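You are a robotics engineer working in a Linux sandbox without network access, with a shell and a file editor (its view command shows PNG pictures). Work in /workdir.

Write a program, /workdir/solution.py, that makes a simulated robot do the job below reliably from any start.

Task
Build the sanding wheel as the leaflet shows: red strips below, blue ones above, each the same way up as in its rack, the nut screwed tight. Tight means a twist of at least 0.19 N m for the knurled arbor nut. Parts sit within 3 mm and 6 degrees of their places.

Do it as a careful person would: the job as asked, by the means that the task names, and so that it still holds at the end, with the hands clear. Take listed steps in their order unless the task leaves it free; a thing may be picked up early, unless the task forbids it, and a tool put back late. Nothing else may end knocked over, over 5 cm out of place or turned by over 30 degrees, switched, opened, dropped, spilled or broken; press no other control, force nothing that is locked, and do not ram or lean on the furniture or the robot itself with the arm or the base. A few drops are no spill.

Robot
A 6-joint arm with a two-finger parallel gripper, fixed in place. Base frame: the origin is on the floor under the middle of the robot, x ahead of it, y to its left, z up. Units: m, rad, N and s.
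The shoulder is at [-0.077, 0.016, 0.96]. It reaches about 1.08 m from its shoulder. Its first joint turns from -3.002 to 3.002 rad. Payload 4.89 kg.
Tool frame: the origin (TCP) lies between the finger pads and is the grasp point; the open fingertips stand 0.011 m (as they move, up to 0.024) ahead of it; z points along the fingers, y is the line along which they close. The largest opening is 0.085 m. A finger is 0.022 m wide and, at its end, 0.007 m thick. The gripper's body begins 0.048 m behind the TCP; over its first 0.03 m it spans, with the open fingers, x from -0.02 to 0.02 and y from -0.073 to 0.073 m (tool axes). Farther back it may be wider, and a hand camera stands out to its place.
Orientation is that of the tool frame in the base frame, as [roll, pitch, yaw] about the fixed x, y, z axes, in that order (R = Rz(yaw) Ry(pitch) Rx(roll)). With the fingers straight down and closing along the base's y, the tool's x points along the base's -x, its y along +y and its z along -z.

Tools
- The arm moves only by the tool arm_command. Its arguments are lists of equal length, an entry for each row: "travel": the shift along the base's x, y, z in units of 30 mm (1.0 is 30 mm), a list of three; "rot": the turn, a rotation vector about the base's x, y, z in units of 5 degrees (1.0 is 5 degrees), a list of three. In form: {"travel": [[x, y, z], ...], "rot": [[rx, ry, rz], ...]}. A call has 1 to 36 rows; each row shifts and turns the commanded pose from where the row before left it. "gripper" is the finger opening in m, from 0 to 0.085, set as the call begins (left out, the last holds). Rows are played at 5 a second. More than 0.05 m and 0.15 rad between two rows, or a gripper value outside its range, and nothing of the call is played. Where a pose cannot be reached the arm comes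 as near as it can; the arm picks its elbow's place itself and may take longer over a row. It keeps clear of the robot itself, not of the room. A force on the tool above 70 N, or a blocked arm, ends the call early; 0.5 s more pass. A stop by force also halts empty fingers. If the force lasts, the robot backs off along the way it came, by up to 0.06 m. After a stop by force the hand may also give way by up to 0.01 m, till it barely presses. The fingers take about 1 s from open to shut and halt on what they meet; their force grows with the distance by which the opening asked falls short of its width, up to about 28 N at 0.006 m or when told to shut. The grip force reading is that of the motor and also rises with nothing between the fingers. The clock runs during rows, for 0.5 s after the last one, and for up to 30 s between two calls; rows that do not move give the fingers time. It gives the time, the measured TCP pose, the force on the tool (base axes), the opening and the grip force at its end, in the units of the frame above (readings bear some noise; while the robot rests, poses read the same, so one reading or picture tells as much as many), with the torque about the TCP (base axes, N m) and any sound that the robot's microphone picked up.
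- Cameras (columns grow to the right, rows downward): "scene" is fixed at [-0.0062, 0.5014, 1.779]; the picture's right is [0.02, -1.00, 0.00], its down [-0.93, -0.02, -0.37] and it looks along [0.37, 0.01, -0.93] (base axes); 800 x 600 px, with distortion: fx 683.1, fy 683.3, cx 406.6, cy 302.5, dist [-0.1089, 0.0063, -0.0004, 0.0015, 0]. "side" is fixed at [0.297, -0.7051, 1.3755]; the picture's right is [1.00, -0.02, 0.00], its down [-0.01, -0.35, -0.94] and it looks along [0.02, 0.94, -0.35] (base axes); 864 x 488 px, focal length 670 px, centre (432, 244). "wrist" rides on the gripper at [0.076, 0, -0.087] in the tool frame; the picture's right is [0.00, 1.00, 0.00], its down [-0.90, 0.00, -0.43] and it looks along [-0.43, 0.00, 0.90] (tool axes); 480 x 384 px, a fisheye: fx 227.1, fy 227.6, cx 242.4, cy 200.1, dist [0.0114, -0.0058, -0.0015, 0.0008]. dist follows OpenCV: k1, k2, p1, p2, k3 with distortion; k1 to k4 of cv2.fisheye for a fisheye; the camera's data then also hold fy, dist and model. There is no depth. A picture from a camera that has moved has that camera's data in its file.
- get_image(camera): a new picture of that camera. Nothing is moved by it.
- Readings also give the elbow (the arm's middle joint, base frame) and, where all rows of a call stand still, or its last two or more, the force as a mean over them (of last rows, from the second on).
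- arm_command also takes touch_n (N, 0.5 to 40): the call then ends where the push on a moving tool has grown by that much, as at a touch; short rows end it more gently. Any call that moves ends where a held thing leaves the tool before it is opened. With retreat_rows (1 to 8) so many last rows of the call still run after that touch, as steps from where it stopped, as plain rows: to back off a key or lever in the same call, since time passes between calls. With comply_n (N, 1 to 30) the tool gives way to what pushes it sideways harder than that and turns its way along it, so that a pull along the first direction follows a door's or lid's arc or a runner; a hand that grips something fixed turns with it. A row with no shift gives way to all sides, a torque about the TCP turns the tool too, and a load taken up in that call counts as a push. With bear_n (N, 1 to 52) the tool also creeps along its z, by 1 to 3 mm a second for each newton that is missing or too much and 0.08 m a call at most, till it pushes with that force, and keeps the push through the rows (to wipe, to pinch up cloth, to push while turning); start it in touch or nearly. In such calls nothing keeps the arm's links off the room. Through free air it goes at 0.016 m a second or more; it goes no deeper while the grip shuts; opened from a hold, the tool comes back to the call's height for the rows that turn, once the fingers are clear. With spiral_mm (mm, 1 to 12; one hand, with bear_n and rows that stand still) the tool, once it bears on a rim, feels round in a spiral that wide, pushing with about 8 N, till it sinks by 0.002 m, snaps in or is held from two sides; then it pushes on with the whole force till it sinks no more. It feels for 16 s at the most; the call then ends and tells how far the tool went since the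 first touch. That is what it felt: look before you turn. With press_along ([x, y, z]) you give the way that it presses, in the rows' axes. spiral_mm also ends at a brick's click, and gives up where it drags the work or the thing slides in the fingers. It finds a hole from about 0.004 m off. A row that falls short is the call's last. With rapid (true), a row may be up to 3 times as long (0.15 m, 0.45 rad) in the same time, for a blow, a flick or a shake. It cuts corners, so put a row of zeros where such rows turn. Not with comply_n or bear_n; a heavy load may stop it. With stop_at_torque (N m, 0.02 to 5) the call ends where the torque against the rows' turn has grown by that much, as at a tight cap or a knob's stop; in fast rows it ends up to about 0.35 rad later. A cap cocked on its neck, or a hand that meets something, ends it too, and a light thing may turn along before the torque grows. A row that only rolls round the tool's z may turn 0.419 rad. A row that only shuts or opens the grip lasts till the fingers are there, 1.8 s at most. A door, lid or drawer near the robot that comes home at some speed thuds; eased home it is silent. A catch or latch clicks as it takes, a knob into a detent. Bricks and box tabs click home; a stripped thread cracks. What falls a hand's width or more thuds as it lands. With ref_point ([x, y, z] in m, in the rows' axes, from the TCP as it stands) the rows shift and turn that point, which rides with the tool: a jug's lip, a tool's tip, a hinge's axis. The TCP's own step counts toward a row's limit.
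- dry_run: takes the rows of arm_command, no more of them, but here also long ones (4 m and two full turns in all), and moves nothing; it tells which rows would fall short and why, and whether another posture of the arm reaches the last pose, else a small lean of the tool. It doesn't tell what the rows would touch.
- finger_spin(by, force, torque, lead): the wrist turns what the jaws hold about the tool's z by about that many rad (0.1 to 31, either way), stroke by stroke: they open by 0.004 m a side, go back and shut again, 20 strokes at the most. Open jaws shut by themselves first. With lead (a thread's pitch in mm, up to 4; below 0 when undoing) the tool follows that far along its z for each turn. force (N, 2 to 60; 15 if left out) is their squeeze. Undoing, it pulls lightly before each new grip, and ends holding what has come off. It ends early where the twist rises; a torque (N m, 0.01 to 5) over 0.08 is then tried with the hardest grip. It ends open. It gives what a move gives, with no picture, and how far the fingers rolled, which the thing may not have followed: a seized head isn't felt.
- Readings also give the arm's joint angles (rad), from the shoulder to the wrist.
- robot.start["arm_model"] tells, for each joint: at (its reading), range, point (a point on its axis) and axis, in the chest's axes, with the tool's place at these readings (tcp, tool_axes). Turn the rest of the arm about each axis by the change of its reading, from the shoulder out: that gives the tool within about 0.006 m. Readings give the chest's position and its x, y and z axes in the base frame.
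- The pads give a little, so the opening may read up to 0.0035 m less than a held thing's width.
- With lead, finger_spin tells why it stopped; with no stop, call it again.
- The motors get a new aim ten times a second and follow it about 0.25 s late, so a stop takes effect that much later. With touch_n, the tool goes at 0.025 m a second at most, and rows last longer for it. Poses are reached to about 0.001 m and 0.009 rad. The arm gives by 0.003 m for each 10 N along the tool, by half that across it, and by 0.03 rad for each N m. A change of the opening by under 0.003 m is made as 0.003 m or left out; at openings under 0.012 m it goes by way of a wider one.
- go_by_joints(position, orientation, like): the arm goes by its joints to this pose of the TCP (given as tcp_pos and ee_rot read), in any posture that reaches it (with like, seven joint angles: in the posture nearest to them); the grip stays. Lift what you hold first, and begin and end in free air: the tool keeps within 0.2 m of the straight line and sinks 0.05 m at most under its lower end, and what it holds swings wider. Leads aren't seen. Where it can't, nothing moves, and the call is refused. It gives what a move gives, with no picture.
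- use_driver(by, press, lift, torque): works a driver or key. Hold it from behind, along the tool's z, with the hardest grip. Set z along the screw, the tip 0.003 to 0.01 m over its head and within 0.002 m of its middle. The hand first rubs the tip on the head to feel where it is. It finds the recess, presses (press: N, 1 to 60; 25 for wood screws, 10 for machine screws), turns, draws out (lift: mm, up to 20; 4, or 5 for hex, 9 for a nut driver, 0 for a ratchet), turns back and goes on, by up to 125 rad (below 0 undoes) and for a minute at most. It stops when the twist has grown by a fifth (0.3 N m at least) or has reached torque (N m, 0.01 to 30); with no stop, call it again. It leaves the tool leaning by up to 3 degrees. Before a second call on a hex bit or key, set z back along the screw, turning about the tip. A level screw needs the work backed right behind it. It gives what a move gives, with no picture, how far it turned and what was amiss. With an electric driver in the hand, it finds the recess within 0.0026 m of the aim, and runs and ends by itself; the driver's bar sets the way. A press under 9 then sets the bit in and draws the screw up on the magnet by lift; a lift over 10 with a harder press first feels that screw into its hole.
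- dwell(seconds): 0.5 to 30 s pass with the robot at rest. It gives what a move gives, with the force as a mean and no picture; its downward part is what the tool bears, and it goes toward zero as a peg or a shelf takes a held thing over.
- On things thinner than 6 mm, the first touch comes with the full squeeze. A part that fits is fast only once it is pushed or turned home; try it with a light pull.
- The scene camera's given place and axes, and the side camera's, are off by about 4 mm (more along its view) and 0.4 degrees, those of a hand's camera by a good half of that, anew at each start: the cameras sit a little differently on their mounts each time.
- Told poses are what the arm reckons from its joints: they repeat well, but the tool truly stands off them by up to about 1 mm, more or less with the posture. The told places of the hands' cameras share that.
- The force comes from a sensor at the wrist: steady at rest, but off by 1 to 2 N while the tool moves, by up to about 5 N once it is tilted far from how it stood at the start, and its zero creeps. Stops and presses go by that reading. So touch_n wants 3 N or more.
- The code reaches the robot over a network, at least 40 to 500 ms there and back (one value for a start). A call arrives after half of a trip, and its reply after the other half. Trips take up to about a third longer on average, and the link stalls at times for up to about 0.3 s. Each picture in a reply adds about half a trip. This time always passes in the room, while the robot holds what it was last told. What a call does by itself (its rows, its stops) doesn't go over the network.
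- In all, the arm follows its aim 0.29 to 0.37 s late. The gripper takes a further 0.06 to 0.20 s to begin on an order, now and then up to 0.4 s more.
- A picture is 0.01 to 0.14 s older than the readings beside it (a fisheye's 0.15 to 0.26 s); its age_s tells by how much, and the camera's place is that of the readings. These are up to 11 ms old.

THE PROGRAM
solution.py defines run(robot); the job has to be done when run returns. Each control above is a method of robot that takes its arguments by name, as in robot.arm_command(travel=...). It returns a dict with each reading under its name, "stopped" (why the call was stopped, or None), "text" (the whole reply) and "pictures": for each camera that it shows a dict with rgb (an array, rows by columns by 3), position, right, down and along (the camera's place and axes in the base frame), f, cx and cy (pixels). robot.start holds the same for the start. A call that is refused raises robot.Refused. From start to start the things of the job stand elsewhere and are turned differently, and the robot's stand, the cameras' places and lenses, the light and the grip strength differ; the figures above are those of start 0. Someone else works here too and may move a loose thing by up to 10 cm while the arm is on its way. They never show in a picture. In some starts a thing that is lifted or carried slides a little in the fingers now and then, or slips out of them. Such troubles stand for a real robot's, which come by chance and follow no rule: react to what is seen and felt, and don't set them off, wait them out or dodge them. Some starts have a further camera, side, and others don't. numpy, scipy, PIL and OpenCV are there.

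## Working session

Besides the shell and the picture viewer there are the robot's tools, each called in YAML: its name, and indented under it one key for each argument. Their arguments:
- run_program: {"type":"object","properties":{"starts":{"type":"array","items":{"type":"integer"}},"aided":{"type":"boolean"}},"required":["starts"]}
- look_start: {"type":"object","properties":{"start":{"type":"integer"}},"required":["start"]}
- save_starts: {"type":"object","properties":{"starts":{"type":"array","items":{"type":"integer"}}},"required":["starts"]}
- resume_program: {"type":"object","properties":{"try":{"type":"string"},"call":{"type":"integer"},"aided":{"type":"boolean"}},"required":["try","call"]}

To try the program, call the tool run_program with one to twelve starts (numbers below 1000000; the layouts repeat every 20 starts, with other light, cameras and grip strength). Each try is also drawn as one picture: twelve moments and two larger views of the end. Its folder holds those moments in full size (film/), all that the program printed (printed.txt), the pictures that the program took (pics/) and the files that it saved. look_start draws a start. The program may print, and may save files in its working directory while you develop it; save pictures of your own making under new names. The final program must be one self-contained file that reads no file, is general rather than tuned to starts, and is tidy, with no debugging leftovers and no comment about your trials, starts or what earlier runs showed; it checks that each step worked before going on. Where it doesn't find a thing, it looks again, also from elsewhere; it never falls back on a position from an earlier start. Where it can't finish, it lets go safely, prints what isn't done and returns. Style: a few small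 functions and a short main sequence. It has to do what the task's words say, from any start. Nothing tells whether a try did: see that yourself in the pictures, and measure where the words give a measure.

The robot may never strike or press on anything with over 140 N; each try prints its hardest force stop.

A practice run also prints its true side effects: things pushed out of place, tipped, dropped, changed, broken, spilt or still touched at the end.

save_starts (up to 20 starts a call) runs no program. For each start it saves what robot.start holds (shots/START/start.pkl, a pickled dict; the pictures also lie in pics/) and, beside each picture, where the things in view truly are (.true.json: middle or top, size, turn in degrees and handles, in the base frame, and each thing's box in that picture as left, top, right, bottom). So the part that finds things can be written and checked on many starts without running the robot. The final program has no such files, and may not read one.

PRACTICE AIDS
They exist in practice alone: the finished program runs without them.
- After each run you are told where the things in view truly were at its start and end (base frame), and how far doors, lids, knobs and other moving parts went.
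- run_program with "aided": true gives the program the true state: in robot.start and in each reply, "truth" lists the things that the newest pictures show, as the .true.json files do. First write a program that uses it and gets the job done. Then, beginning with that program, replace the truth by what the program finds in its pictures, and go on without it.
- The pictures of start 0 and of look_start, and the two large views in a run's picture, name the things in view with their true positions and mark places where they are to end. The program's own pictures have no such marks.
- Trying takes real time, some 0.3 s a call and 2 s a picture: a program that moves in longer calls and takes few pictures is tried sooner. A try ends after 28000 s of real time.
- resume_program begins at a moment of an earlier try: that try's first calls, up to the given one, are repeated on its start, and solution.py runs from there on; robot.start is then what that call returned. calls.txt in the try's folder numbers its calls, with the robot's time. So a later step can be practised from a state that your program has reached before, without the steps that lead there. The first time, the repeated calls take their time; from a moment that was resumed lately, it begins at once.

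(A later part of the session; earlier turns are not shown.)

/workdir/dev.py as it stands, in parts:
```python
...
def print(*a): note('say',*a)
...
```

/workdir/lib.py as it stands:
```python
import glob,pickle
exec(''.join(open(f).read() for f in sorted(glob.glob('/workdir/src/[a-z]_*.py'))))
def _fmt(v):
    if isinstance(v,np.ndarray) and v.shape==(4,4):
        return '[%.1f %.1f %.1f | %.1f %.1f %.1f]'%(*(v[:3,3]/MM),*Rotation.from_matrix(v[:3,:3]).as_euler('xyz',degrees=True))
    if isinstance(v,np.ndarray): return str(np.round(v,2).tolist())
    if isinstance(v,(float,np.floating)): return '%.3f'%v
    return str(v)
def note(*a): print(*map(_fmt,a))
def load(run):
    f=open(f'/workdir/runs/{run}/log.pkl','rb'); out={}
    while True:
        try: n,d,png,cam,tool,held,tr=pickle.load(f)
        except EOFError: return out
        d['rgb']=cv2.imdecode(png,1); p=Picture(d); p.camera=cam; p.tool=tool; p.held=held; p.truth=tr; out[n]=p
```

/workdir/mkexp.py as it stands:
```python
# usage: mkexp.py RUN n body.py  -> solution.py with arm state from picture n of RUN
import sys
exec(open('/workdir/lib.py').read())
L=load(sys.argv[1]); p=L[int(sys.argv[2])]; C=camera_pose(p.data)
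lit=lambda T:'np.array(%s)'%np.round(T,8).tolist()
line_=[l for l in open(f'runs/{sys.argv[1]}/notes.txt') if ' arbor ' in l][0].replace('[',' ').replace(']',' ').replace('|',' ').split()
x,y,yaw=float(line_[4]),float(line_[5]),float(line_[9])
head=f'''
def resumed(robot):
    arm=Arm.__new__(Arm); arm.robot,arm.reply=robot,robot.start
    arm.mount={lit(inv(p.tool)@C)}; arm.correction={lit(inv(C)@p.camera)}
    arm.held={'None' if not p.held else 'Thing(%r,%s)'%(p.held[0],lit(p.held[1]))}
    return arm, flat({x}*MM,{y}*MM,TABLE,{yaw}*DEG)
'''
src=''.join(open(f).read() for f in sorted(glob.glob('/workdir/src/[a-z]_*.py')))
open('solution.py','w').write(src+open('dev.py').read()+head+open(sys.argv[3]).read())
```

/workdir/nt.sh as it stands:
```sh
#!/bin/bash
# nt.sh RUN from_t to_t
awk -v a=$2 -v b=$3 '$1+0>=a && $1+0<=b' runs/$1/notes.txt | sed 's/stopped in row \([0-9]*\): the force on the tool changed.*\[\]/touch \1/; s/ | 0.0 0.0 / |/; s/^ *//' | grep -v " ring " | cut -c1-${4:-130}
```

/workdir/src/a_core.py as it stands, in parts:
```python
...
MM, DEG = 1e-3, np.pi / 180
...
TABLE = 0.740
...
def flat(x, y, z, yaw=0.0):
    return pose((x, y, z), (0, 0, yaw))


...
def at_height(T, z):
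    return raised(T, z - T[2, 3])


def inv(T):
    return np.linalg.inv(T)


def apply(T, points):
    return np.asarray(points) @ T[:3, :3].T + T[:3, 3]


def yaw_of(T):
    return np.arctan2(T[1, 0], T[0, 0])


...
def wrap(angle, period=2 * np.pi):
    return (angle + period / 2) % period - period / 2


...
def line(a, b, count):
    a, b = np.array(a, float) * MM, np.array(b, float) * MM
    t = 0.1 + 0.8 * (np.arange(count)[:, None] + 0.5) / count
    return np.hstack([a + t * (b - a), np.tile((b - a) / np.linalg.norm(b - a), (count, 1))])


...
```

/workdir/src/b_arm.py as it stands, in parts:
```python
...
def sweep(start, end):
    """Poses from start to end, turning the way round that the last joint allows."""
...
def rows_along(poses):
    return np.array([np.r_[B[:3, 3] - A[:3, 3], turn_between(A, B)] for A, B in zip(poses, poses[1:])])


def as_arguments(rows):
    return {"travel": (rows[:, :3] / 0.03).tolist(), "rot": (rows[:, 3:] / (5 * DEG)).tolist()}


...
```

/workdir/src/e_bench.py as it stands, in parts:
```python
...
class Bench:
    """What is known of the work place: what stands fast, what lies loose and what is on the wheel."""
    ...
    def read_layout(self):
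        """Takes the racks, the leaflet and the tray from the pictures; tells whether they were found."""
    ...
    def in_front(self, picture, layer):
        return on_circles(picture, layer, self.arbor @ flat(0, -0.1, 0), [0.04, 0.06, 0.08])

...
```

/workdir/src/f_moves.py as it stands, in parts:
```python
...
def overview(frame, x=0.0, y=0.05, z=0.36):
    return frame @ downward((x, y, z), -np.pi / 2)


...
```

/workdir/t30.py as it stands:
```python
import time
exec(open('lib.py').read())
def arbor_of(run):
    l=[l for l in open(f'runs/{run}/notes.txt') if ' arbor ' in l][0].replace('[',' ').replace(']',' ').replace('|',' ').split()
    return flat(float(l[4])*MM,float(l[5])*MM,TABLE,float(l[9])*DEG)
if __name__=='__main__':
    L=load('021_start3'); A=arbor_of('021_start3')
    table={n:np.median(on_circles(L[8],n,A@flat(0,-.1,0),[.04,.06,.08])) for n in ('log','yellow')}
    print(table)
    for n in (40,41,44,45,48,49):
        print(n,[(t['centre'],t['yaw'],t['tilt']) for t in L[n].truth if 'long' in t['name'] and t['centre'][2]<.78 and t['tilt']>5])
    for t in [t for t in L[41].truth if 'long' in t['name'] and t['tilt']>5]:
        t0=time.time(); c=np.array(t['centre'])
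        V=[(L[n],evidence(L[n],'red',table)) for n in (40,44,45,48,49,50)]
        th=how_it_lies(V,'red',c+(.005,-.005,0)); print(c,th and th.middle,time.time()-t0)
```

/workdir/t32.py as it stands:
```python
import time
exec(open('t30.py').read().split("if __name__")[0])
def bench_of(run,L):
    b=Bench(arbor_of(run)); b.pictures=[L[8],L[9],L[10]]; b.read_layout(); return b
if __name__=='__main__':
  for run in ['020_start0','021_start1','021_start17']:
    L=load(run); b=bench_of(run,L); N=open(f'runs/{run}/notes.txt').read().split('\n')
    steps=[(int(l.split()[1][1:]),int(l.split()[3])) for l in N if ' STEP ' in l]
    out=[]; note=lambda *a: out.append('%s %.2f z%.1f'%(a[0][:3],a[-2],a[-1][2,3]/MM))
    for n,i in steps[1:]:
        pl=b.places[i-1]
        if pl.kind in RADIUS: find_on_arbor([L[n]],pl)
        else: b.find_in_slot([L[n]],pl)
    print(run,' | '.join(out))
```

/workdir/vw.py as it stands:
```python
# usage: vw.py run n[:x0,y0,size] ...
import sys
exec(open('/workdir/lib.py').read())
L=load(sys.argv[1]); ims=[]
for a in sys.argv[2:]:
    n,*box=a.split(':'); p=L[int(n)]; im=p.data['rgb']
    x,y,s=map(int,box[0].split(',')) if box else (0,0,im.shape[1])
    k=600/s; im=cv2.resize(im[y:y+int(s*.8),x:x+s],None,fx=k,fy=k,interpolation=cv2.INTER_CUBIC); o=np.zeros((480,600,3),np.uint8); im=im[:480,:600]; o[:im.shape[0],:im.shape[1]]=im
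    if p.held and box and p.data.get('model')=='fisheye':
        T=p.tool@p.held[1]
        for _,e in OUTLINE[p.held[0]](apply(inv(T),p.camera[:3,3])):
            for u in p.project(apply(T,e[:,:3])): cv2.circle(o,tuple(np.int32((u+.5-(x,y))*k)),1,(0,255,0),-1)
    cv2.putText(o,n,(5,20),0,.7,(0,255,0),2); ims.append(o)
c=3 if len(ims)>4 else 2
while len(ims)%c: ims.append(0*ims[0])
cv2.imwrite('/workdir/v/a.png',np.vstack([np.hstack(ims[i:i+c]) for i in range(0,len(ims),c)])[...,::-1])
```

run_program:
  starts: [1,10,7,13]
  aided: true

```text
start 1: the program crashed; ended at 611 s after 345 calls; force stops 0; side effects: none; picture: runs/022_start1/film.png
truly, at the start (base frame, m): flange disc middle [0.41, 0.545, 0.744], turned 164.0 degrees; flange disc middle [0.417, 0.797, 0.744], turned 123.0 degrees; flange disc middle [0.599, 0.347, 0.744], turned -142.0 degrees; slotted hub middle [0.448, 0.378, 0.758], turned 66.0 degrees; long sanding strip middle [0.393, 0.692, 0.763], turned 45.0 degrees; long sanding strip middle [0.419, 0.665, 0.763], turned 45.0 degrees; long sanding strip middle [0.446, 0.638, 0.763], turned 45.0 degrees; long sanding strip middle [0.473, 0.611, 0.763], turned 45.0 degrees; long sanding strip middle [0.5, 0.584, 0.763], turned 45.0 degrees; long sanding strip middle [0.526, 0.557, 0.763], turned 45.0 degrees; slotted hub middle [0.642, 0.186, 0.758], turned -160.0 degrees; short sanding strip middle [0.642, 0.452, 0.763], turned 43.0 degrees; short sanding strip middle [0.668, 0.425, 0.763], turned 43.0 degrees; short sanding strip middle [0.694, 0.397, 0.763], turned 43.0 degrees; short sanding strip middle [0.72, 0.369, 0.763], turned 43.0 degrees; short sanding strip middle [0.746, 0.341, 0.763], turned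 43.0 degrees
truly, at the end (base frame, m): flange disc middle [0.552, 0.467, 0.858], turned 134.0 degrees; flange disc middle [0.417, 0.797, 0.744], turned 123.0 degrees; flange disc middle [0.551, 0.467, 0.814], turned -10.0 degrees; slotted hub middle [0.551, 0.466, 0.836], turned 135.0 degrees; long sanding strip middle [0.521, 0.496, 0.835], turned 135.0 degrees; long sanding strip middle [0.562, 0.508, 0.835], turned 75.0 degrees; long sanding strip middle [0.51, 0.455, 0.835], turned -165.0 degrees; long sanding strip middle [0.593, 0.478, 0.835], turned 15.0 degrees; long sanding strip middle [0.54, 0.425, 0.835], turned -105.0 degrees; long sanding strip middle [0.582, 0.436, 0.835], turned -45.0 degrees; slotted hub middle [0.552, 0.467, 0.88], turned -165.0 degrees; short sanding strip middle [0.643, 0.304, 0.757], turned 15.0 degrees; short sanding strip middle [0.669, 0.425, 0.763], turned 43.0 degrees; short sanding strip middle [0.694, 0.397, 0.763], turned 43.0 degrees; short sanding strip middle [0.72, 0.369, 0.763], turned 43.0 degrees; short sanding strip middle [0.746, 0.341, 0.763], turned 43.0 degrees
ot in the fingers
  141 p21 TROUBLE the hub part is not in the fingers
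  542 p63 TROUBLE the blue part is not in the fingers
  607 p73 TROUBLE the blue part is not where it was
Traceback (most recent call last):
  File "solution.py", line 1196, in build
    fetch(arm, bench, place.kind)
    ~~~~~^^^^^^^^^^^^^^^^^^^^^^^^
  File "solution.py", line 1125, in fetch
    if any(move_aside(arm, bench, thing) for thing in [t for t in things if not t.upright] + shut_in):
       ~~~^^^^^^^^^^^^^^^^^^^^^^^^^^^^^^^^^^^^^^^^^^^^^^^^^^^^^^^^^^^^^^^^^^^^^^^^^^^^^^^^^^^^^^^^^^^
  File "solution.py", line 1125, in <genexpr>
    if any(move_aside(arm, bench, thing) for thing in [t for t in things if not t.upright] + shut_in):
           ~~~~~~~~~~^^^^^^^^^^^^^^^^^^^
  File "solution.py", line 1108, in move_aside
    if not take(arm, bench, thing, thing.upright and grasps(thing, solids, PAD_PLACE) or rough_grasps(thing, solids)):
           ~~~~^^^^^^^^^^^^^^^^^^^^^^^^^^^^^^^^^^^^^^^^^^^^^^^^^^^^^^^^^^^^^^^^^^^^^^^^^^^^^^^^^^^^^^^^^^^^^^^^^^^^^^
  File "solution.py", line 1043, in take
    raise Trouble(f"the {kind} part is not where it was")
<run_path>.Trouble: the blue part is not where it was

During handling of the above exception, another exception occurred:

Traceback (most recent call last):
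  File "solution.py", line 1243, in run
    build(arm, bench)
    ~~~~~^^^^^^^^^^^^
  File "solution.py", line 1205, in build
    survey(arm, bench)
    ~~~~~~^^^^^^^^^^^^
  File "solution.py", line 1017, in survey
    bench.read_wheel()
    ~~~~~~~~~~~~~~~~^^
  File "solution.py", line 868, in read_wheel
    T = find_on_arbor(self.pictures, place) if place.kind in RADIUS else self.find_in_slot(self.pictures, place)
                                                                         ~~~~~~~~~~~~~~~~~^^^^^^^^^^^^^^^^^^^^^^
  File "solution.py", line 878, in find_in_slot
    T, seen, _ = match(views, place.kind, guesses, (1, 1, 2, 0, 0, 2), outside=RADIUS["hub"] - SLOT)
                 ~~~~~^^^^^^^^^^^^^^^^^^^^^^^^^^^^^^^^^^^^^^^^^^^^^^^^^^^^^^^^^^^^^^^^^^^^^^^^^^^^^^
  File "solution.py", line 402, in match
    score, whole = sum(agreement(picture, maps, faces, middles) for picture, maps in views)
    ^^^^^^^^^^^^
TypeError: cannot unpack non-iterable int object

start 10: the program crashed; ended at 130 s after 83 calls; force stops 0; side effects: none; picture: runs/022_start10/film.png
truly, at the start (base frame, m): flange disc middle [0.356, 0.537, 0.744], turned 100.0 degrees; flange disc middle [0.276, 0.628, 0.744], turned -40.0 degrees; flange disc middle [0.48, 0.506, 0.744], turned 57.0 degrees; slotted hub middle [0.601, 0.582, 0.758], turned 133.0 degrees; long sanding strip middle [0.335, 0.735, 0.763], turned 57.0 degrees; long sanding strip middle [0.367, 0.715, 0.763], turned 57.0 degrees; long sanding strip middle [0.399, 0.694, 0.763], turned 57.0 degrees; long sanding strip middle [0.431, 0.674, 0.763], turned 57.0 degrees; long sanding strip middle [0.463, 0.653, 0.763], turned 57.0 degrees; long sanding strip middle [0.495, 0.633, 0.763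], turned 57.0 degrees; slotted hub middle [0.602, 0.443, 0.758], turned 143.0 degrees; short sanding strip middle [0.661, 0.518, 0.763], turned 46.0 degrees; short sanding strip middle [0.689, 0.491, 0.763], turned 46.0 degrees; short sanding strip middle [0.717, 0.465, 0.763], turned 46.0 degrees; short sanding strip middle [0.744, 0.439, 0.763], turned 46.0 degrees; short sanding strip middle [0.772, 0.413, 0.763], turned 46.0 degrees
truly, at the end (base frame, m): flange disc middle [0.356, 0.537, 0.744], turned 100.0 degrees; flange disc middle [0.276, 0.628, 0.744], turned -40.0 degrees; flange disc middle [0.552, 0.538, 0.814], turned -107.0 degrees; slotted hub middle [0.501, 0.403, 0.758], turned 77.0 degrees; long sanding strip middle [0.335, 0.735, 0.763], turned 57.0 degrees; long sanding strip middle [0.367, 0.715, 0.763], turned 57.0 degrees; long sanding strip middle [0.399, 0.694, 0.763], turned 57.0 degrees; long sanding strip middle [0.431, 0.674, 0.763], turned 57.0 degrees; long sanding strip middle [0.463, 0.653, 0.763], turned 57.0 degrees; long sanding strip middle [0.495, 0.633, 0.763], turned 57.0 degrees; slotted hub middle [0.887, 0.343, 0.768], turned 7.0 degrees; short sanding strip middle [0.662, 0.518, 0.763], turned 47.0 degrees; short sanding strip middle [0.69, 0.492, 0.763], turned 47.0 degrees; short sanding strip middle [0.718, 0.466, 0.763], turned 47.0 degrees; short sanding strip middle [0.745, 0.44, 0.763], turned 47.0 degrees; short sanding strip middle [0.773, 0.414, 0.763], turned 47.0 degrees
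  127 p17 TROUBLE the hub part is not in the fingers
Traceback (most recent call last):
  File "solution.py", line 1197, in build
    (slide_on if place.kind in RADIUS else insert)(arm, bench, place)
    ~~~~~~~~~~~~~~~~~~~~~~~~~~~~~~~~~~~~~~~~~~~~~~^^^^^^^^^^^^^^^^^^^
  File "solution.py", line 1142, in slide_on
    if travel(arm, bench, raised(target, hover + 0.008) @ inv(arm.held.pose)):
       ~~~~~~^^^^^^^^^^^^^^^^^^^^^^^^^^^^^^^^^^^^^^^^^^^^^^^^^^^^^^^^^^^^^^^^
  File "solution.py", line 952, in travel
    if not (arm.play(rows_along(way[0]), rest=0) and arm.play(rows_along(way[1]), **options)):
            ~~~~~~~~^^^^^^^^^^^^^^^^^^^^^^^^^^^^
  File "solution.py", line 501, in play
    raise Trouble(f"the {kind} part is not in the fingers")
<run_path>.Trouble: the hub part is not in the fingers

During handling of the above exception, another exception occurred:

Traceback (most recent call last):
  File "solution.py", line 1243, in run
    build(arm, bench)
    ~~~~~^^^^^^^^^^^^
  File "solution.py", line 1205, in build
    survey(arm, bench)
    ~~~~~~^^^^^^^^^^^^
  File "solution.py", line 1017, in survey
    bench.read_wheel()
    ~~~~~~~~~~~~~~~~^^
  File "solution.py", line 868, in read_wheel
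    T = find_on_arbor(self.pictures, place) if place.kind in RADIUS else self.find_in_slot(self.pictures, place)
        ~~~~~~~~~~~~~^^^^^^^^^^^^^^^^^^^^^^
  File "solution.py", line 655, in find_on_arbor
    T, seen = best_of(pictures, OUTLINE[place.kind], guesses, (1, 1, 4, 0, 0, 8 * (place.kind == "hub")))
              ~~~~~~~^^^^^^^^^^^^^^^^^^^^^^^^^^^^^^^^^^^^^^^^^^^^^^^^^^^^^^^^^^^^^^^^^^^^^^^^^^^^^^^^^^^^
  File "solution.py", line 318, in best_of
    fits = [fit(pictures, outline, T, spread, reaches)[:2] for T in guesses]
            ~~~^^^^^^^^^^^^^^^^^^^^^^^^^^^^^^^^^^^^^^^
  File "solution.py", line 304, in fit
    strength = np.concatenate([mark[-1] for mark in marks])
ValueError: need at least one array to concatenate

start 7: the program ran to its end; ended at 977 s after 482 calls; force stops 0; side effects: none; picture: runs/022_start7/film.png
truly, at the start (base frame, m): flange disc middle [0.154, 0.584, 0.744], turned 46.0 degrees; flange disc middle [0.28, 0.395, 0.744], turned 39.0 degrees; flange disc middle [0.481, 0.483, 0.744], turned -118.0 degrees; slotted hub middle [0.212, 0.458, 0.758], turned 42.0 degrees; long sanding strip middle [0.251, 0.678, 0.763], turned 46.0 degrees; long sanding strip middle [0.278, 0.651, 0.763], turned 46.0 degrees; long sanding strip middle [0.306, 0.625, 0.763], turned 46.0 degrees; long sanding strip middle [0.333, 0.598, 0.763], turned 46.0 degrees; long sanding strip middle [0.36, 0.571, 0.763], turned 46.0 degrees; long sanding strip middle [0.387, 0.545, 0.763], turned 46.0 degrees; slotted hub middle [0.476, 0.232, 0.758], turned -53.0 degrees; short sanding strip middle [0.5, 0.347, 0.763], turned 54.0 degrees; short sanding strip middle [0.531, 0.325, 0.763], turned 54.0 degrees; short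 sanding strip middle [0.561, 0.303, 0.763], turned 54.0 degrees; short sanding strip middle [0.592, 0.281, 0.763], turned 54.0 degrees; short sanding strip middle [0.623, 0.259, 0.763], turned 54.0 degrees
truly, at the end (base frame, m): flange disc middle [0.445, 0.431, 0.902], turned 91.0 degrees; flange disc middle [0.445, 0.431, 0.858], turned -51.0 degrees; flange disc middle [0.446, 0.431, 0.814], turned -166.0 degrees; slotted hub middle [0.446, 0.431, 0.88], turned 19.0 degrees; long sanding strip middle [0.414, 0.461, 0.835], turned 137.0 degrees; long sanding strip middle [0.455, 0.473, 0.835], turned 77.0 degrees; long sanding strip middle [0.404, 0.419, 0.835], turned -163.0 degrees; long sanding strip middle [0.487, 0.444, 0.835], turned 17.0 degrees; long sanding strip middle [0.436, 0.39, 0.835], turned -103.0 degrees; long sanding strip middle [0.477, 0.402, 0.835], turned -43.0 degrees; slotted hub middle [0.445, 0.431, 0.836], turned -43.0 degrees; short sanding strip middle [0.418, 0.455, 0.879], turned 139.0 degrees; short sanding strip middle [0.439, 0.396, 0.879], turned -101.0 degrees; short sanding strip middle [0.452, 0.467, 0.879], turned 79.0 degrees; short sanding strip middle [0.411, 0.419, 0.879], turned -161.0 degrees; short sanding strip middle [0.48, 0.443, 0.879], turned 19.0 degrees
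  964 p91 DONE

start 13: the program ran to its end; ended at 883 s after 432 calls; force stops 0; side effects: none; picture: runs/022_start13/film.png
truly, at the start (base frame, m): flange disc middle [0.18, 0.611, 0.744], turned 115.0 degrees; flange disc middle [0.112, 0.682, 0.744], turned 49.0 degrees; flange disc middle [0.459, 0.281, 0.744], turned -28.0 degrees; slotted hub middle [0.245, 0.535, 0.758], turned -127.0 degrees; long sanding strip middle [0.205, 0.728, 0.763], turned 45.0 degrees; long sanding strip middle [0.232, 0.702, 0.763], turned 45.0 degrees; long sanding strip middle [0.259, 0.675, 0.763], turned 45.0 degrees; long sanding strip middle [0.286, 0.648, 0.763], turned 45.0 degrees; long sanding strip middle [0.313, 0.621, 0.763], turned 45.0 degrees; long sanding strip middle [0.34, 0.594, 0.763], turned 45.0 degrees; slotted hub middle [0.363, 0.37, 0.758], turned -133.0 degrees; short sanding strip middle [0.467, 0.467, 0.763], turned 45.0 degrees; short sanding strip middle [0.494, 0.44, 0.763], turned 45.0 degrees; short sanding strip middle [0.521, 0.413, 0.763], turned 45.0 degrees; short sanding strip middle [0.547, 0.386, 0.763], turned 45.0 degrees; short sanding strip middle [0.574, 0.359, 0.763], turned 45.0 degrees
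truly, at the end (base frame, m): flange disc middle [0.375, 0.502, 0.814], turned 100.0 degrees; flange disc middle [0.374, 0.501, 0.902], turned 139.0 degrees; flange disc middle [0.375, 0.502, 0.858], turned 32.0 degrees; slotted hub middle [0.375, 0.502, 0.88], turned -164.0 degrees; long sanding strip middle [0.345, 0.533, 0.835], turned 134.0 degrees; long sanding strip middle [0.387, 0.543, 0.835], turned 74.0 degrees; long sanding strip middle [0.333, 0.491, 0.835], turned -166.0 degrees; long sanding strip middle [0.417, 0.513, 0.835], turned 14.0 degrees; long sanding strip middle [0.364, 0.461, 0.835], turned -106.0 degrees; long sanding strip middle [0.405, 0.472, 0.835], turned -46.0 degrees; slotted hub middle [0.375, 0.502, 0.836], turned -106.0 degrees; short sanding strip middle [0.384, 0.537, 0.879], turned 76.0 degrees; short sanding strip middle [0.349, 0.528, 0.879], turned 136.0 degrees; short sanding strip middle [0.34, 0.493, 0.879], turned -165.0 degrees; short sanding strip middle [0.366, 0.467, 0.879], turned -105.0 degrees; short sanding strip middle [0.41, 0.512, 0.879], turned 16.0 degrees
  870 p87 DONE
```

```bash
cd /workdir && ./nt.sh 022_start10 108 131 150 | cut -c1-170 | head -14; echo; ./nt.sh 022_start1 130 215 150 | head -24; echo; ./nt.sh 022_start1 535 620 170 | head -30; echo; grep -E " hub 0|spiral" runs/022_start7/notes.txt | sed 's/ | 0.0 0.0 / |/' | cut -c1-70 | tail -12; grep "in slot" runs/022_start7/notes.txt | tail -14 | awk '{printf "%s %s %s %s %s; ",$5,$6,$7,$8,$12}'
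```

```text
108 p15   reply touch 7 F [0.1, -0.8, 0.8] w 0.056
108 p15 lower hub [-0.2 0.2 0.6 | 0.0 -0.1 -0.0]
116 p15 take hub [102.2 -30.0 36.0 |-0.0] [104.6 -25.7 42.4 | -180.0 -35.0 -119.1] 0.012
116 p16 refit hub 0.745 [0.5 -0.9 0.0 |9.5]
123 p17 held hub 0.667 [-0.1 0.2 0.1 | -0.0 0.0 -1.2]
127 p17   reply stopped in row 5: the held thing left the tool; the commanded pose is now the measured one ['heard:thud'] F [-0.4, 0.0, -0.1] w 0.000
127 p17 TROUBLE the hub part is not in the fingers
129 p17 no way False [-0.0 50.0 360.0 | 180.0 0.0 -90.0]
129 p17 no way False [-200.0 50.0 360.0 | 180.0 0.0 -90.0]
129 p17 no way False [200.0 50.0 360.0 | 180.0 0.0 -90.0]

131 p19 take hub [-10.7 -135.6 36.0 |0.0] [-7.2 -132.1 42.4 | 180.0 -35.0 -134.9] 0.012
131 p20 refit hub 0.711 [0.5 0.3 0.0 |-8.9]
139 p21 held hub 0.701 [-0.1 -0.5 0.2 | -0.0 0.0 0.9]
141 p21   reply stopped in row 4: the held thing left the tool; the commanded pose is now the measured one [] F [-1.4, -0.2, -1.0] w 0.045
141 p21 TROUBLE the hub part is not in the fingers
160 p24 STEP 1 hub
167 p24 take hub [-15.8 -130.2 36.0 |0.0] [-12.1 -126.9 42.4 | -180.0 -35.0 -138.9] 0.012
167 p25 refit hub 0.765 [0.5 0.0 0.0 |-7.6]
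174 p26 held hub 0.716 [-0.2 -0.6 0.5 |0.0]
182 p27 held hub 0.775 [-0.0 0.0 0.3 |-0.7]
190 p27   reply touch 25 F [0.1, -0.5, 0.3] w 0.056
190 p27 lower hub [0.6 -0.6 0.3 | 0.3 -0.2 0.2]
194 p28 on arbor hub 0.755 [-0.4 0.5 -0.6 |-0.3]
194 p28 STEP 2 red
200 p28 take red [-83.0 20.8 40.5 |90.5] [-83.2 44.3 47.5 | 180.0 0.0 -89.5] 0.004
200 p29 refit red 0.939 [-0.2 -1.1 0.0 |-0.4]
208 p30 held red 0.818 [-0.5 -0.1 -0.2 |-0.0]

537 p63 held blue 0.909 [-1.5 0.0 -0.2 | -0.0 0.0 0.0]
542 p63   reply stopped in row 5: the held thing left the tool; the commanded pose is now the measured one ['heard:thud'] F [-0.3, -0.1, -0.3] w 0.000
542 p63 TROUBLE the blue part is not in the fingers
559 p66 in slot -0.180 [4.3 1.7 -9.6 |-1.3]
559 p66 no way False [270.0 120.0 360.0 | 180.0 0.0 -90.0]
569 p68 no way False [-300.0 120.0 360.0 | 180.0 0.0 -90.0]
569 p68 in slot -0.431 [3.0 -1.7 -10.6 |-1.4]
569 p68 clue blue 1.591 [112.0, 44.0, 35.0]
590 p72 lies blue 0.499 [681.5 425.3 764.6 | 54.3 -46.2 140.7] [21, 30, 11, 31, -39, 23, 14, 30, 4, 13, 12, 30]
590 p72 STEP 10 blue
607 p72 take blue [121.6 63.9 24.6 | 54.3 -46.2 -174.2] [85.1 53.8 56.8 | 145.8 0.0 50.9] -0.002
607 p73 refit blue 0.092 [-2.8 1.2 3.3 | -8.3 -7.0 -4.3]
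607 p73 TROUBLE the blue part is not where it was
610 p73 no way False [0.0 50.0 360.0 | 180.0 0.0 -90.0]
610 p73 no way False [-200.0 50.0 360.0 | 180.0 0.0 -90.0]
610 p73 no way False [200.0 50.0 360.0 | 180.0 0.0 -90.0]

  491 p53 held hub 0.794 [1.3 0.4 0.2 |1.2]
  498 p54 held hub 0.838 [-0.0 0.1 0.0 |-0.5]
  507 p55 on arbor hub 0.848 [-0.1 0.2 0.2 |-0.8]
  527 p58 hub 0.760 [-0.3 -0.4 0.0 |-0.1]
  560 p62 hub 0.863 [0.0 -0.2 0.0 |5.6]
  570 p62 spiral [1.2 -1.5 -0.7 | -0.1 0.8 0.0]
  597 p66 hub 0.858 [0.1 -0.5 0.0 |4.7]
  607 p66 spiral [-1.3 -1.5 2.3 | -0.2 0.0 0.4]
  634 p70 hub 0.917 [-0.3 0.1 0.0 |4.1]
  668 p74 hub 0.912 [0.0 -0.2 0.0 |4.2]
  679 p74 spiral [-1.3 0.3 0.4 | -0.2 0.2 -0.4]
  708 p78 hub 0.941 [-0.0 0.2 0.0 |4.8]
0.681 [-0.8 2.6 2.9 3.9]; 0.735 [-0.4 2.6 3.8 1.4]; 0.183 [3.4 1.2 -2.5 3.9]; 0.438 [-0.5 -0.1 -1.8 3.0]; 0.143 [1.6 -1.9 2.1 5.3]; 0.472 [-0.3 1.4 -1.0 -0.1]; 0.025 [1.1 -0.8 1.9 4.1]; 0.326 [-0.2 7.2 10.2 -5.5]; 0.404 [0.1 1.2 -0.8 6.9]; 0.205 [2.6 1.8 -1.5 7.1]; 0.558 [0.1 1.4 -1.3 5.8]; 0.273 [0.9 2.0 -0.2 5.8]; 0.533 [-0.6 1.9 0.0 5.2]; 0.511 [0.5 -0.1 1.0 6.7]; 
```

```bash
cd /workdir && ./nt.sh 022_start7 527 545 150; tail -5 runs/022_start10/calls.txt | cut -c1-330; python3 vw.py 022_start1 69:120,60,240 70:120,60,240 71:120,60,240 72:120,60,240 73:120,100,240 66
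```

```text
527 p58 held blue 0.727 [0.1 -0.0 -0.1 | -0.0 0.0 0.0]
527 p58 hub 0.760 [-0.3 -0.4 0.0 |-0.1]
529 p58 aim [0.5 -0.4 38.6 | -0.1 -0.1 0.0]
534 p58   reply touch 9 F [0.4, -0.6, 1.0] w 0.008
534 p58 lower blue [-0.1 -0.3 -0.5 | -0.1 -0.1 0.0]
540 p59 in slot 0.755 [0.8 2.5 -4.2 |1.0]
540 p59 STEP 11 blue
79 127.1 s arm_command
80 129.1 s arm_command
81 129.4 s dry_run
82 129.6 s dry_run
83 129.8 s dry_run
```

View /workdir/v/a.png

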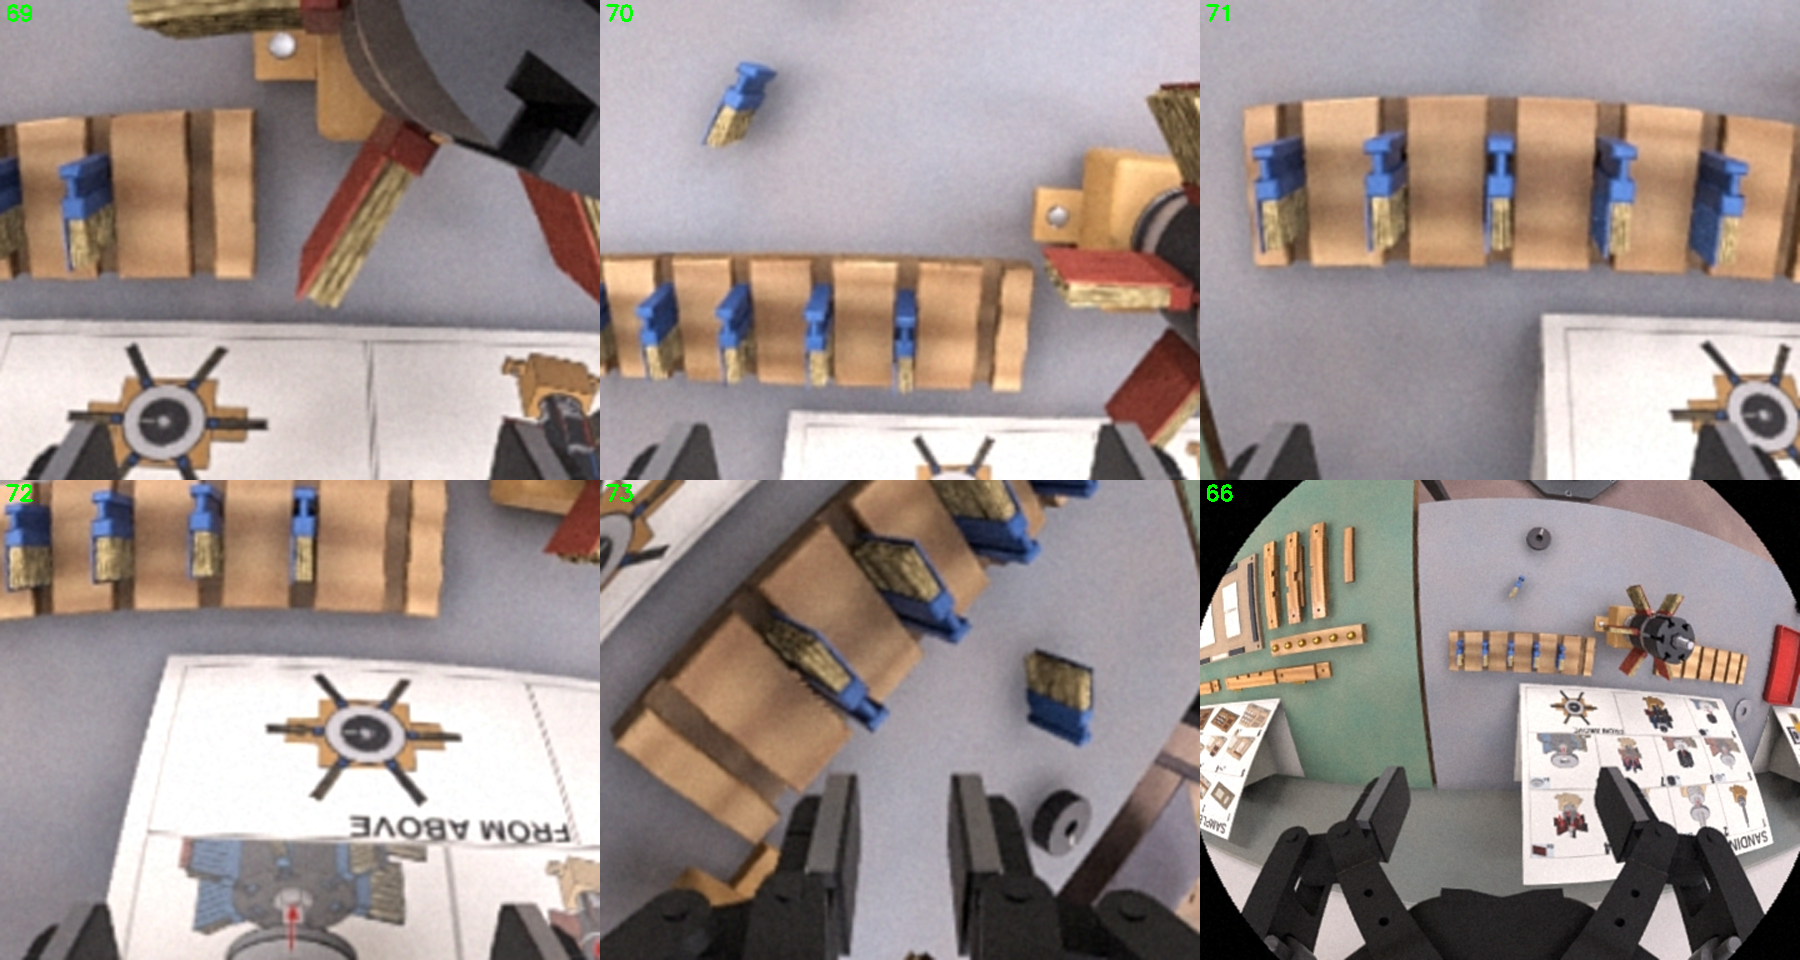

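```bash
cd /workdir && cat > t33.py <<'E'
exec(open('t32.py').read().split("if __name__")[0])
def ev2(p,plain):
    r,g,b=np.moveaxis(np.log(cv2.GaussianBlur(p.rgb,(0,0),.7)/plain+0.05),-1,0)
    return r-g,g-b,g
if __name__=='__main__':
    ims=[]
    for run,n in [('022_start1',71),('021_start3',41),('021_start17',44),('021_start7',28),('021_start18',9),('021_start5',64)]:
        L=load(run); b=Bench(arbor_of(run)); plain=np.median(b.in_front(L[8],'rgb'),axis=(0,1)); p=L[n]
        rg,gb,g=ev2(p,plain)
        br=np.clip(np.minimum(gb-0.15,np.minimum(0.55*gb-rg,rg+0.12))/0.06,-1,1)
        h,_,_=np.histogram2d(-rg.ravel(),gb.ravel(),bins=(150,240),range=((-1,.25),(-.6,1.4)))
        h=cv2.resize(np.uint8(np.clip(np.log1p(h)*60,0,255)),(480,300),interpolation=0); h=np.dstack([h]*3)
        for v in (0,.25,.5,.75): cv2.line(h,(0,int((1-v)/1.25*300)),(480,int((1-v)/1.25*300)),(90,0,0))
        for v in (0,.25,.5,.75,1): cv2.line(h,(int((v+.6)*240),0),(int((v+.6)*240),300),(90,0,0))
        ims.append(np.hstack([p.data['rgb'][:300],np.dstack([np.uint8((br[:300]+1)*127)]*3),h]))
    cv2.imwrite('v/a.png',np.vstack(ims[:4])[...,::-1])
E
python3 t33.py
```

```text
Traceback (most recent call last):
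  File "/workdir/t33.py", line 1, in <module>
    exec(open('t32.py').read().split("if __name__")[0])
    ~~~~^^^^^^^^^^^^^^^^^^^^^^^^^^^^^^^^^^^^^^^^^^^^^^^
  File "<string>", line 2
    exec(open('t30.py').read().split("
                                     ^
SyntaxError: unterminated string literal (detected at line 2)
```

View /workdir/v/a.png

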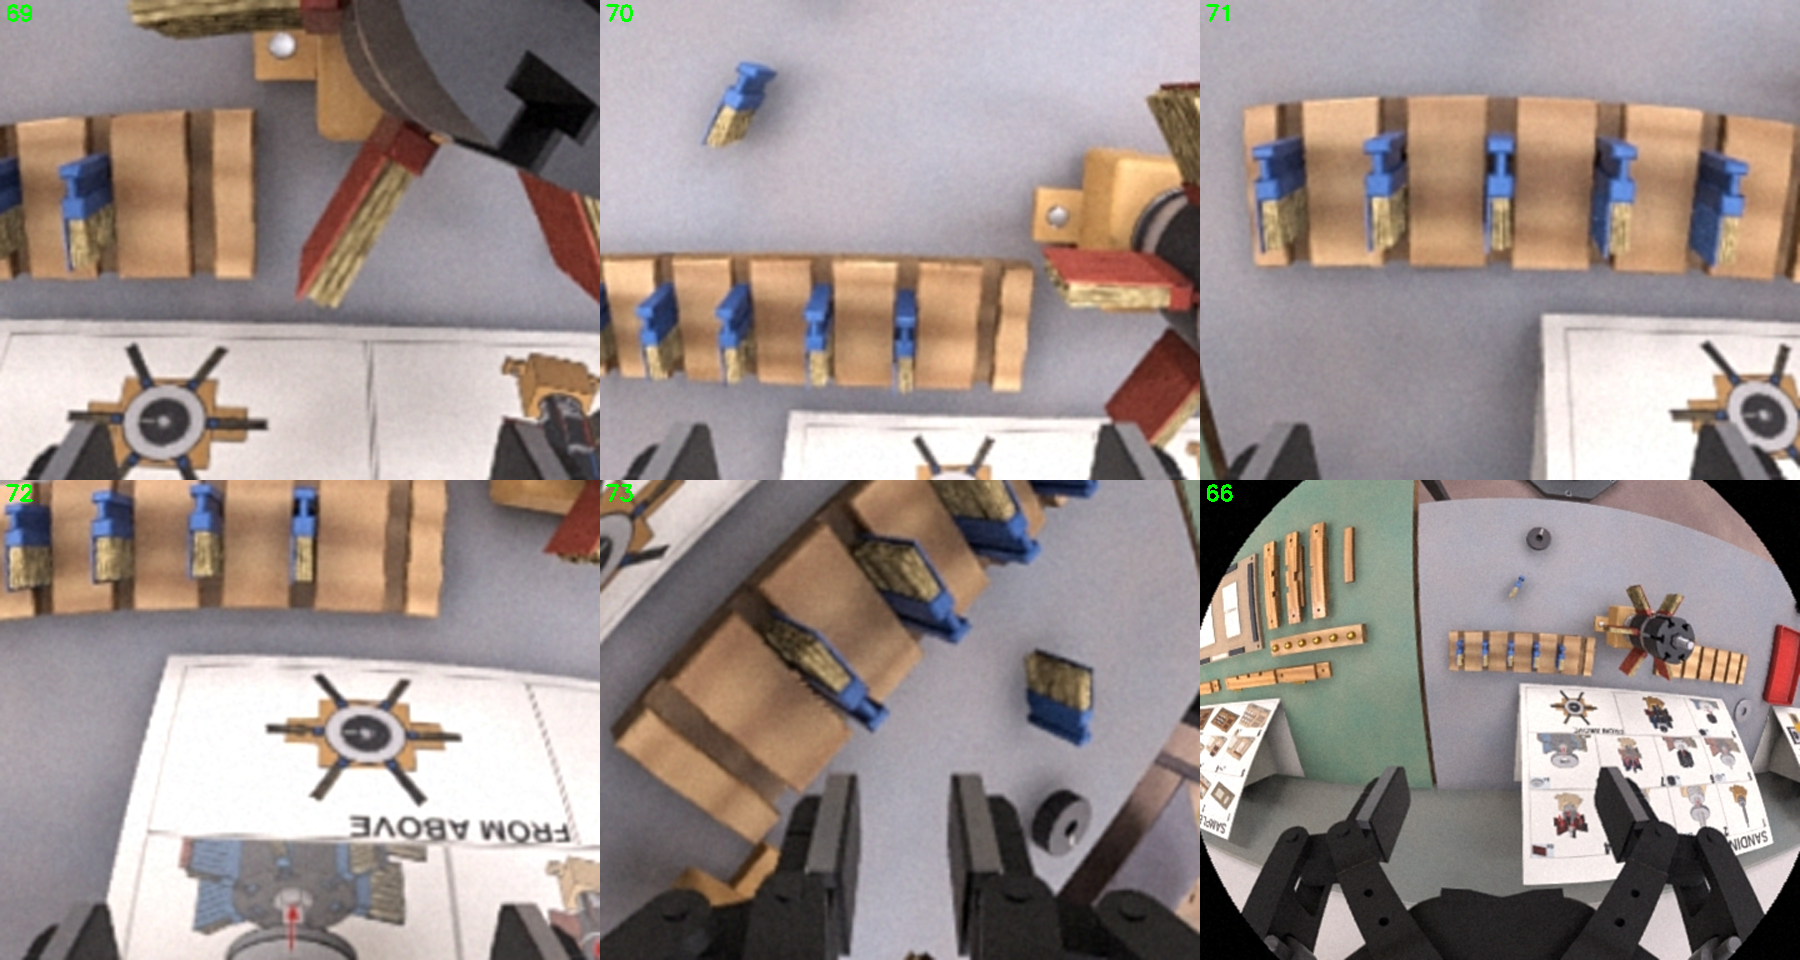

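```bash
cd /workdir && cat >> lib.py <<'E'
import time
def arbor_of(run):
    l=[l for l in open(f'/workdir/runs/{run}/notes.txt') if l.split()[2]=='arbor'][0].replace('[',' ').replace(']',' ').replace('|',' ').split()
    return flat(float(l[4])*MM,float(l[5])*MM,TABLE,float(l[9])*DEG)
def bench_of(run,L):
    b=Bench(arbor_of(run)); b.pictures=[L[8],L[9],L[10]]; b.read_layout(); return b
E
sed -i "1s/.*/exec(open('lib.py').read())/; s/ims\[:4\])/ims[:3])/" t33.py && python3 t33.py && echo ok
```

```text
ok
```

View /workdir/v/a.png

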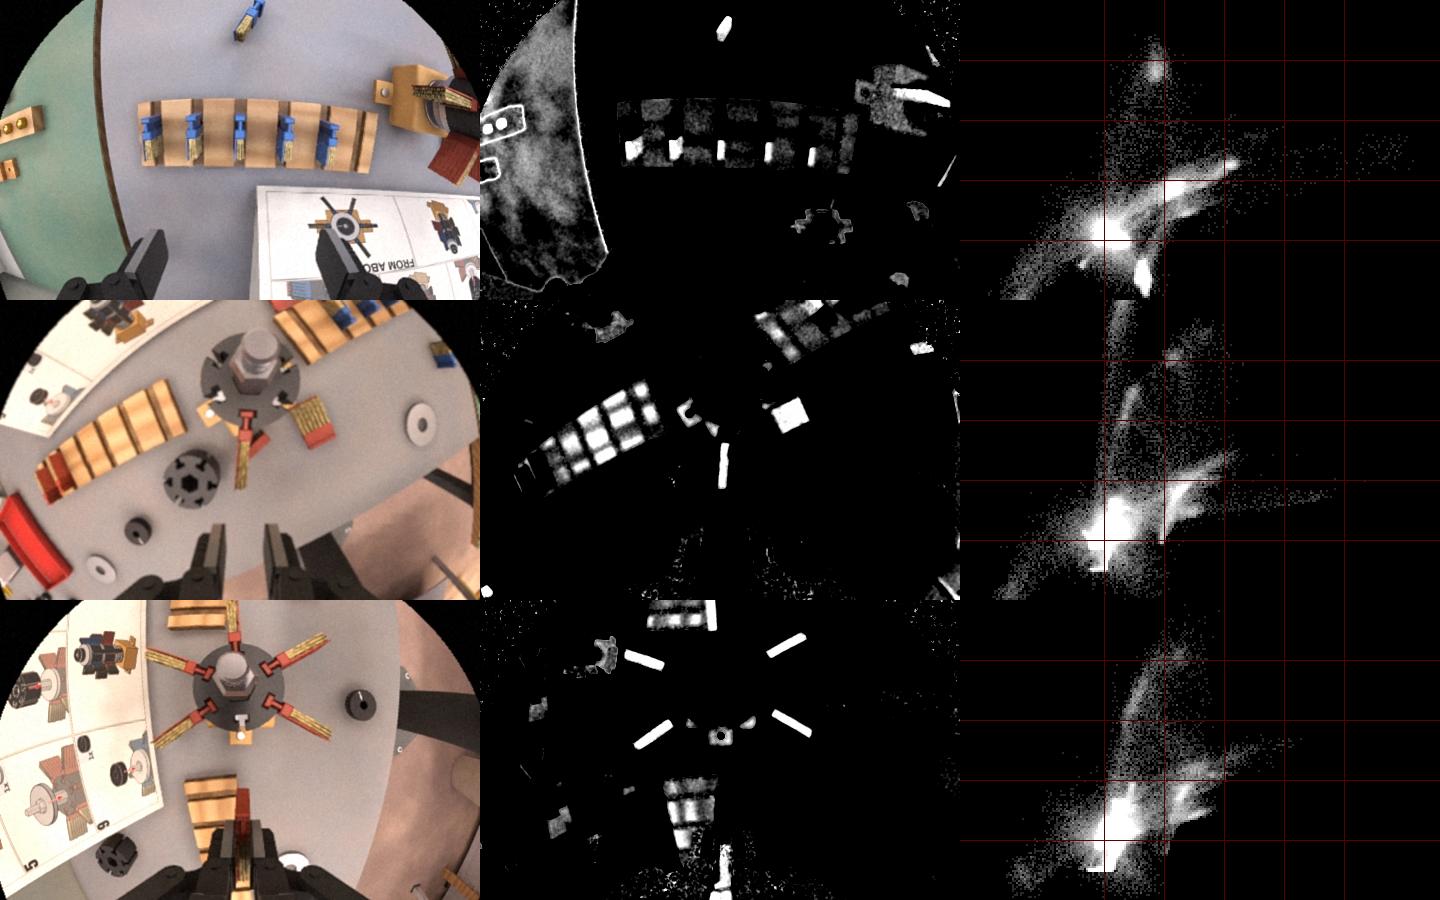

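```bash
cd /workdir && python3 - <<'E'
exec(open('lib.py').read())
L=load('022_start7'); A=arbor_of('022_start7')
for n in range(55,68):
    p=L[n]; o=[]
    for t in p.truth:
        c=apply(inv(A),t['centre'])/MM
        if c[2]>130 and c[2]<145 and np.hypot(*c[:2])<50: o.append('%s %.0f,%.0f yaw%.1f'%(t['name'][:3],c[0],c[1],wrap(t['yaw']*DEG-yaw_of(A),np.pi/3)/DEG))
    print(n,o, p.held and _fmt(p.held[1]))
E
./nt.sh 022_start7 508 528 150; python3 vw.py 022_start7 57:160,120,160 58:160,30,200 59:140,30,200 62:140,30,200
```

```text
55 ['slo -0,0 yaw0.1'] None
56 ['slo -0,0 yaw0.1'] None
57 ['slo -0,0 yaw0.1'] [23.5 -0.0 7.0 | 180.0 0.0 180.0]
58 ['slo -0,0 yaw0.1'] [24.0 -0.9 7.2 | 180.0 0.0 180.0]
59 ['slo -0,0 yaw5.1', 'sho -36,-1 yaw0.1'] None
60 ['slo -0,0 yaw5.1', 'sho -36,-1 yaw0.1'] None
61 ['slo -0,0 yaw5.1', 'sho -36,-1 yaw0.1'] [23.5 -0.0 7.0 | 180.0 0.0 180.0]
62 ['slo -0,0 yaw5.1', 'sho -36,-1 yaw0.1'] [23.1 -1.2 6.7 | 180.0 0.0 180.0]
63 ['slo -0,0 yaw5.1', 'sho -36,-1 yaw1.1', 'sho -20,32 yaw1.1'] None
64 ['slo -0,0 yaw5.1', 'sho -36,-1 yaw1.1', 'sho -20,32 yaw1.1'] None
65 ['slo -0,0 yaw5.1', 'sho -36,-1 yaw1.1', 'sho -20,32 yaw1.1'] [23.5 0.0 7.0 | 180.0 0.0 180.0]
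66 ['slo -0,0 yaw5.1', 'sho -36,-1 yaw1.1', 'sho -20,32 yaw1.1'] [22.2 -1.0 7.2 | 180.0 0.0 180.0]
67 ['slo -0,0 yaw4.1', 'sho -37,-2 yaw2.1', 'sho -21,31 yaw3.1', 'sho -17,-31 yaw1.1'] None
512 p55 take blue [71.0 -145.6 34.5 |60.0] [82.8 -125.2 41.5 | 180.0 0.0 -120.0] 0.012
512 p56 refit blue 0.877 [0.7 -1.2 0.0 |-0.4]
519 p57 held blue 0.909 [-0.5 -0.9 -0.2 |-0.0]
527 p58 held blue 0.727 [0.1 -0.0 -0.1 | -0.0 0.0 0.0]
527 p58 hub 0.760 [-0.3 -0.4 0.0 |-0.1]
```

View /workdir/v/a.png

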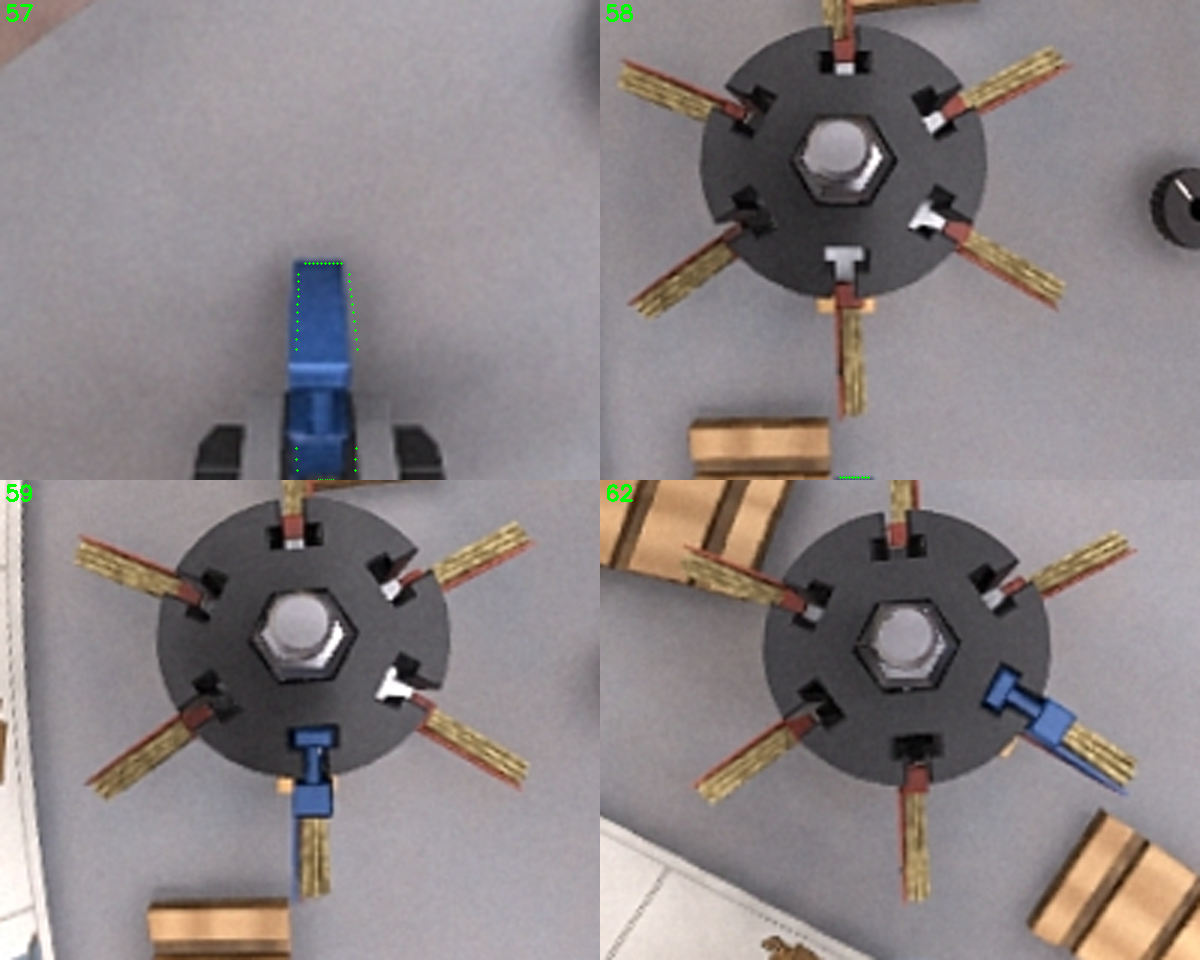

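```bash
cd /workdir && cat > body.py <<'E'
def run(robot):
    arm,A=resumed(robot); arm.held=None
    builtins.print(_fmt(inv(A)@arm.tool), arm.reply['joint angles'])
    T=arm.tool; O=overview(A)
    for name,stops in (('up',[T,at_height(T,1.1),O]),('low',[T,at_height(O,T[2,3]),O]),('diag',[T,O])):
        P=[X for a,b in zip(stops,stops[1:]) for X in sweep(a,b)]
        builtins.print(name,len(P),robot.dry_run(**as_arguments(rows_along(P)))['text'][:420])
E
python3 mkexp.py 022_start10 17 body.py
```

```text
(no output)
```

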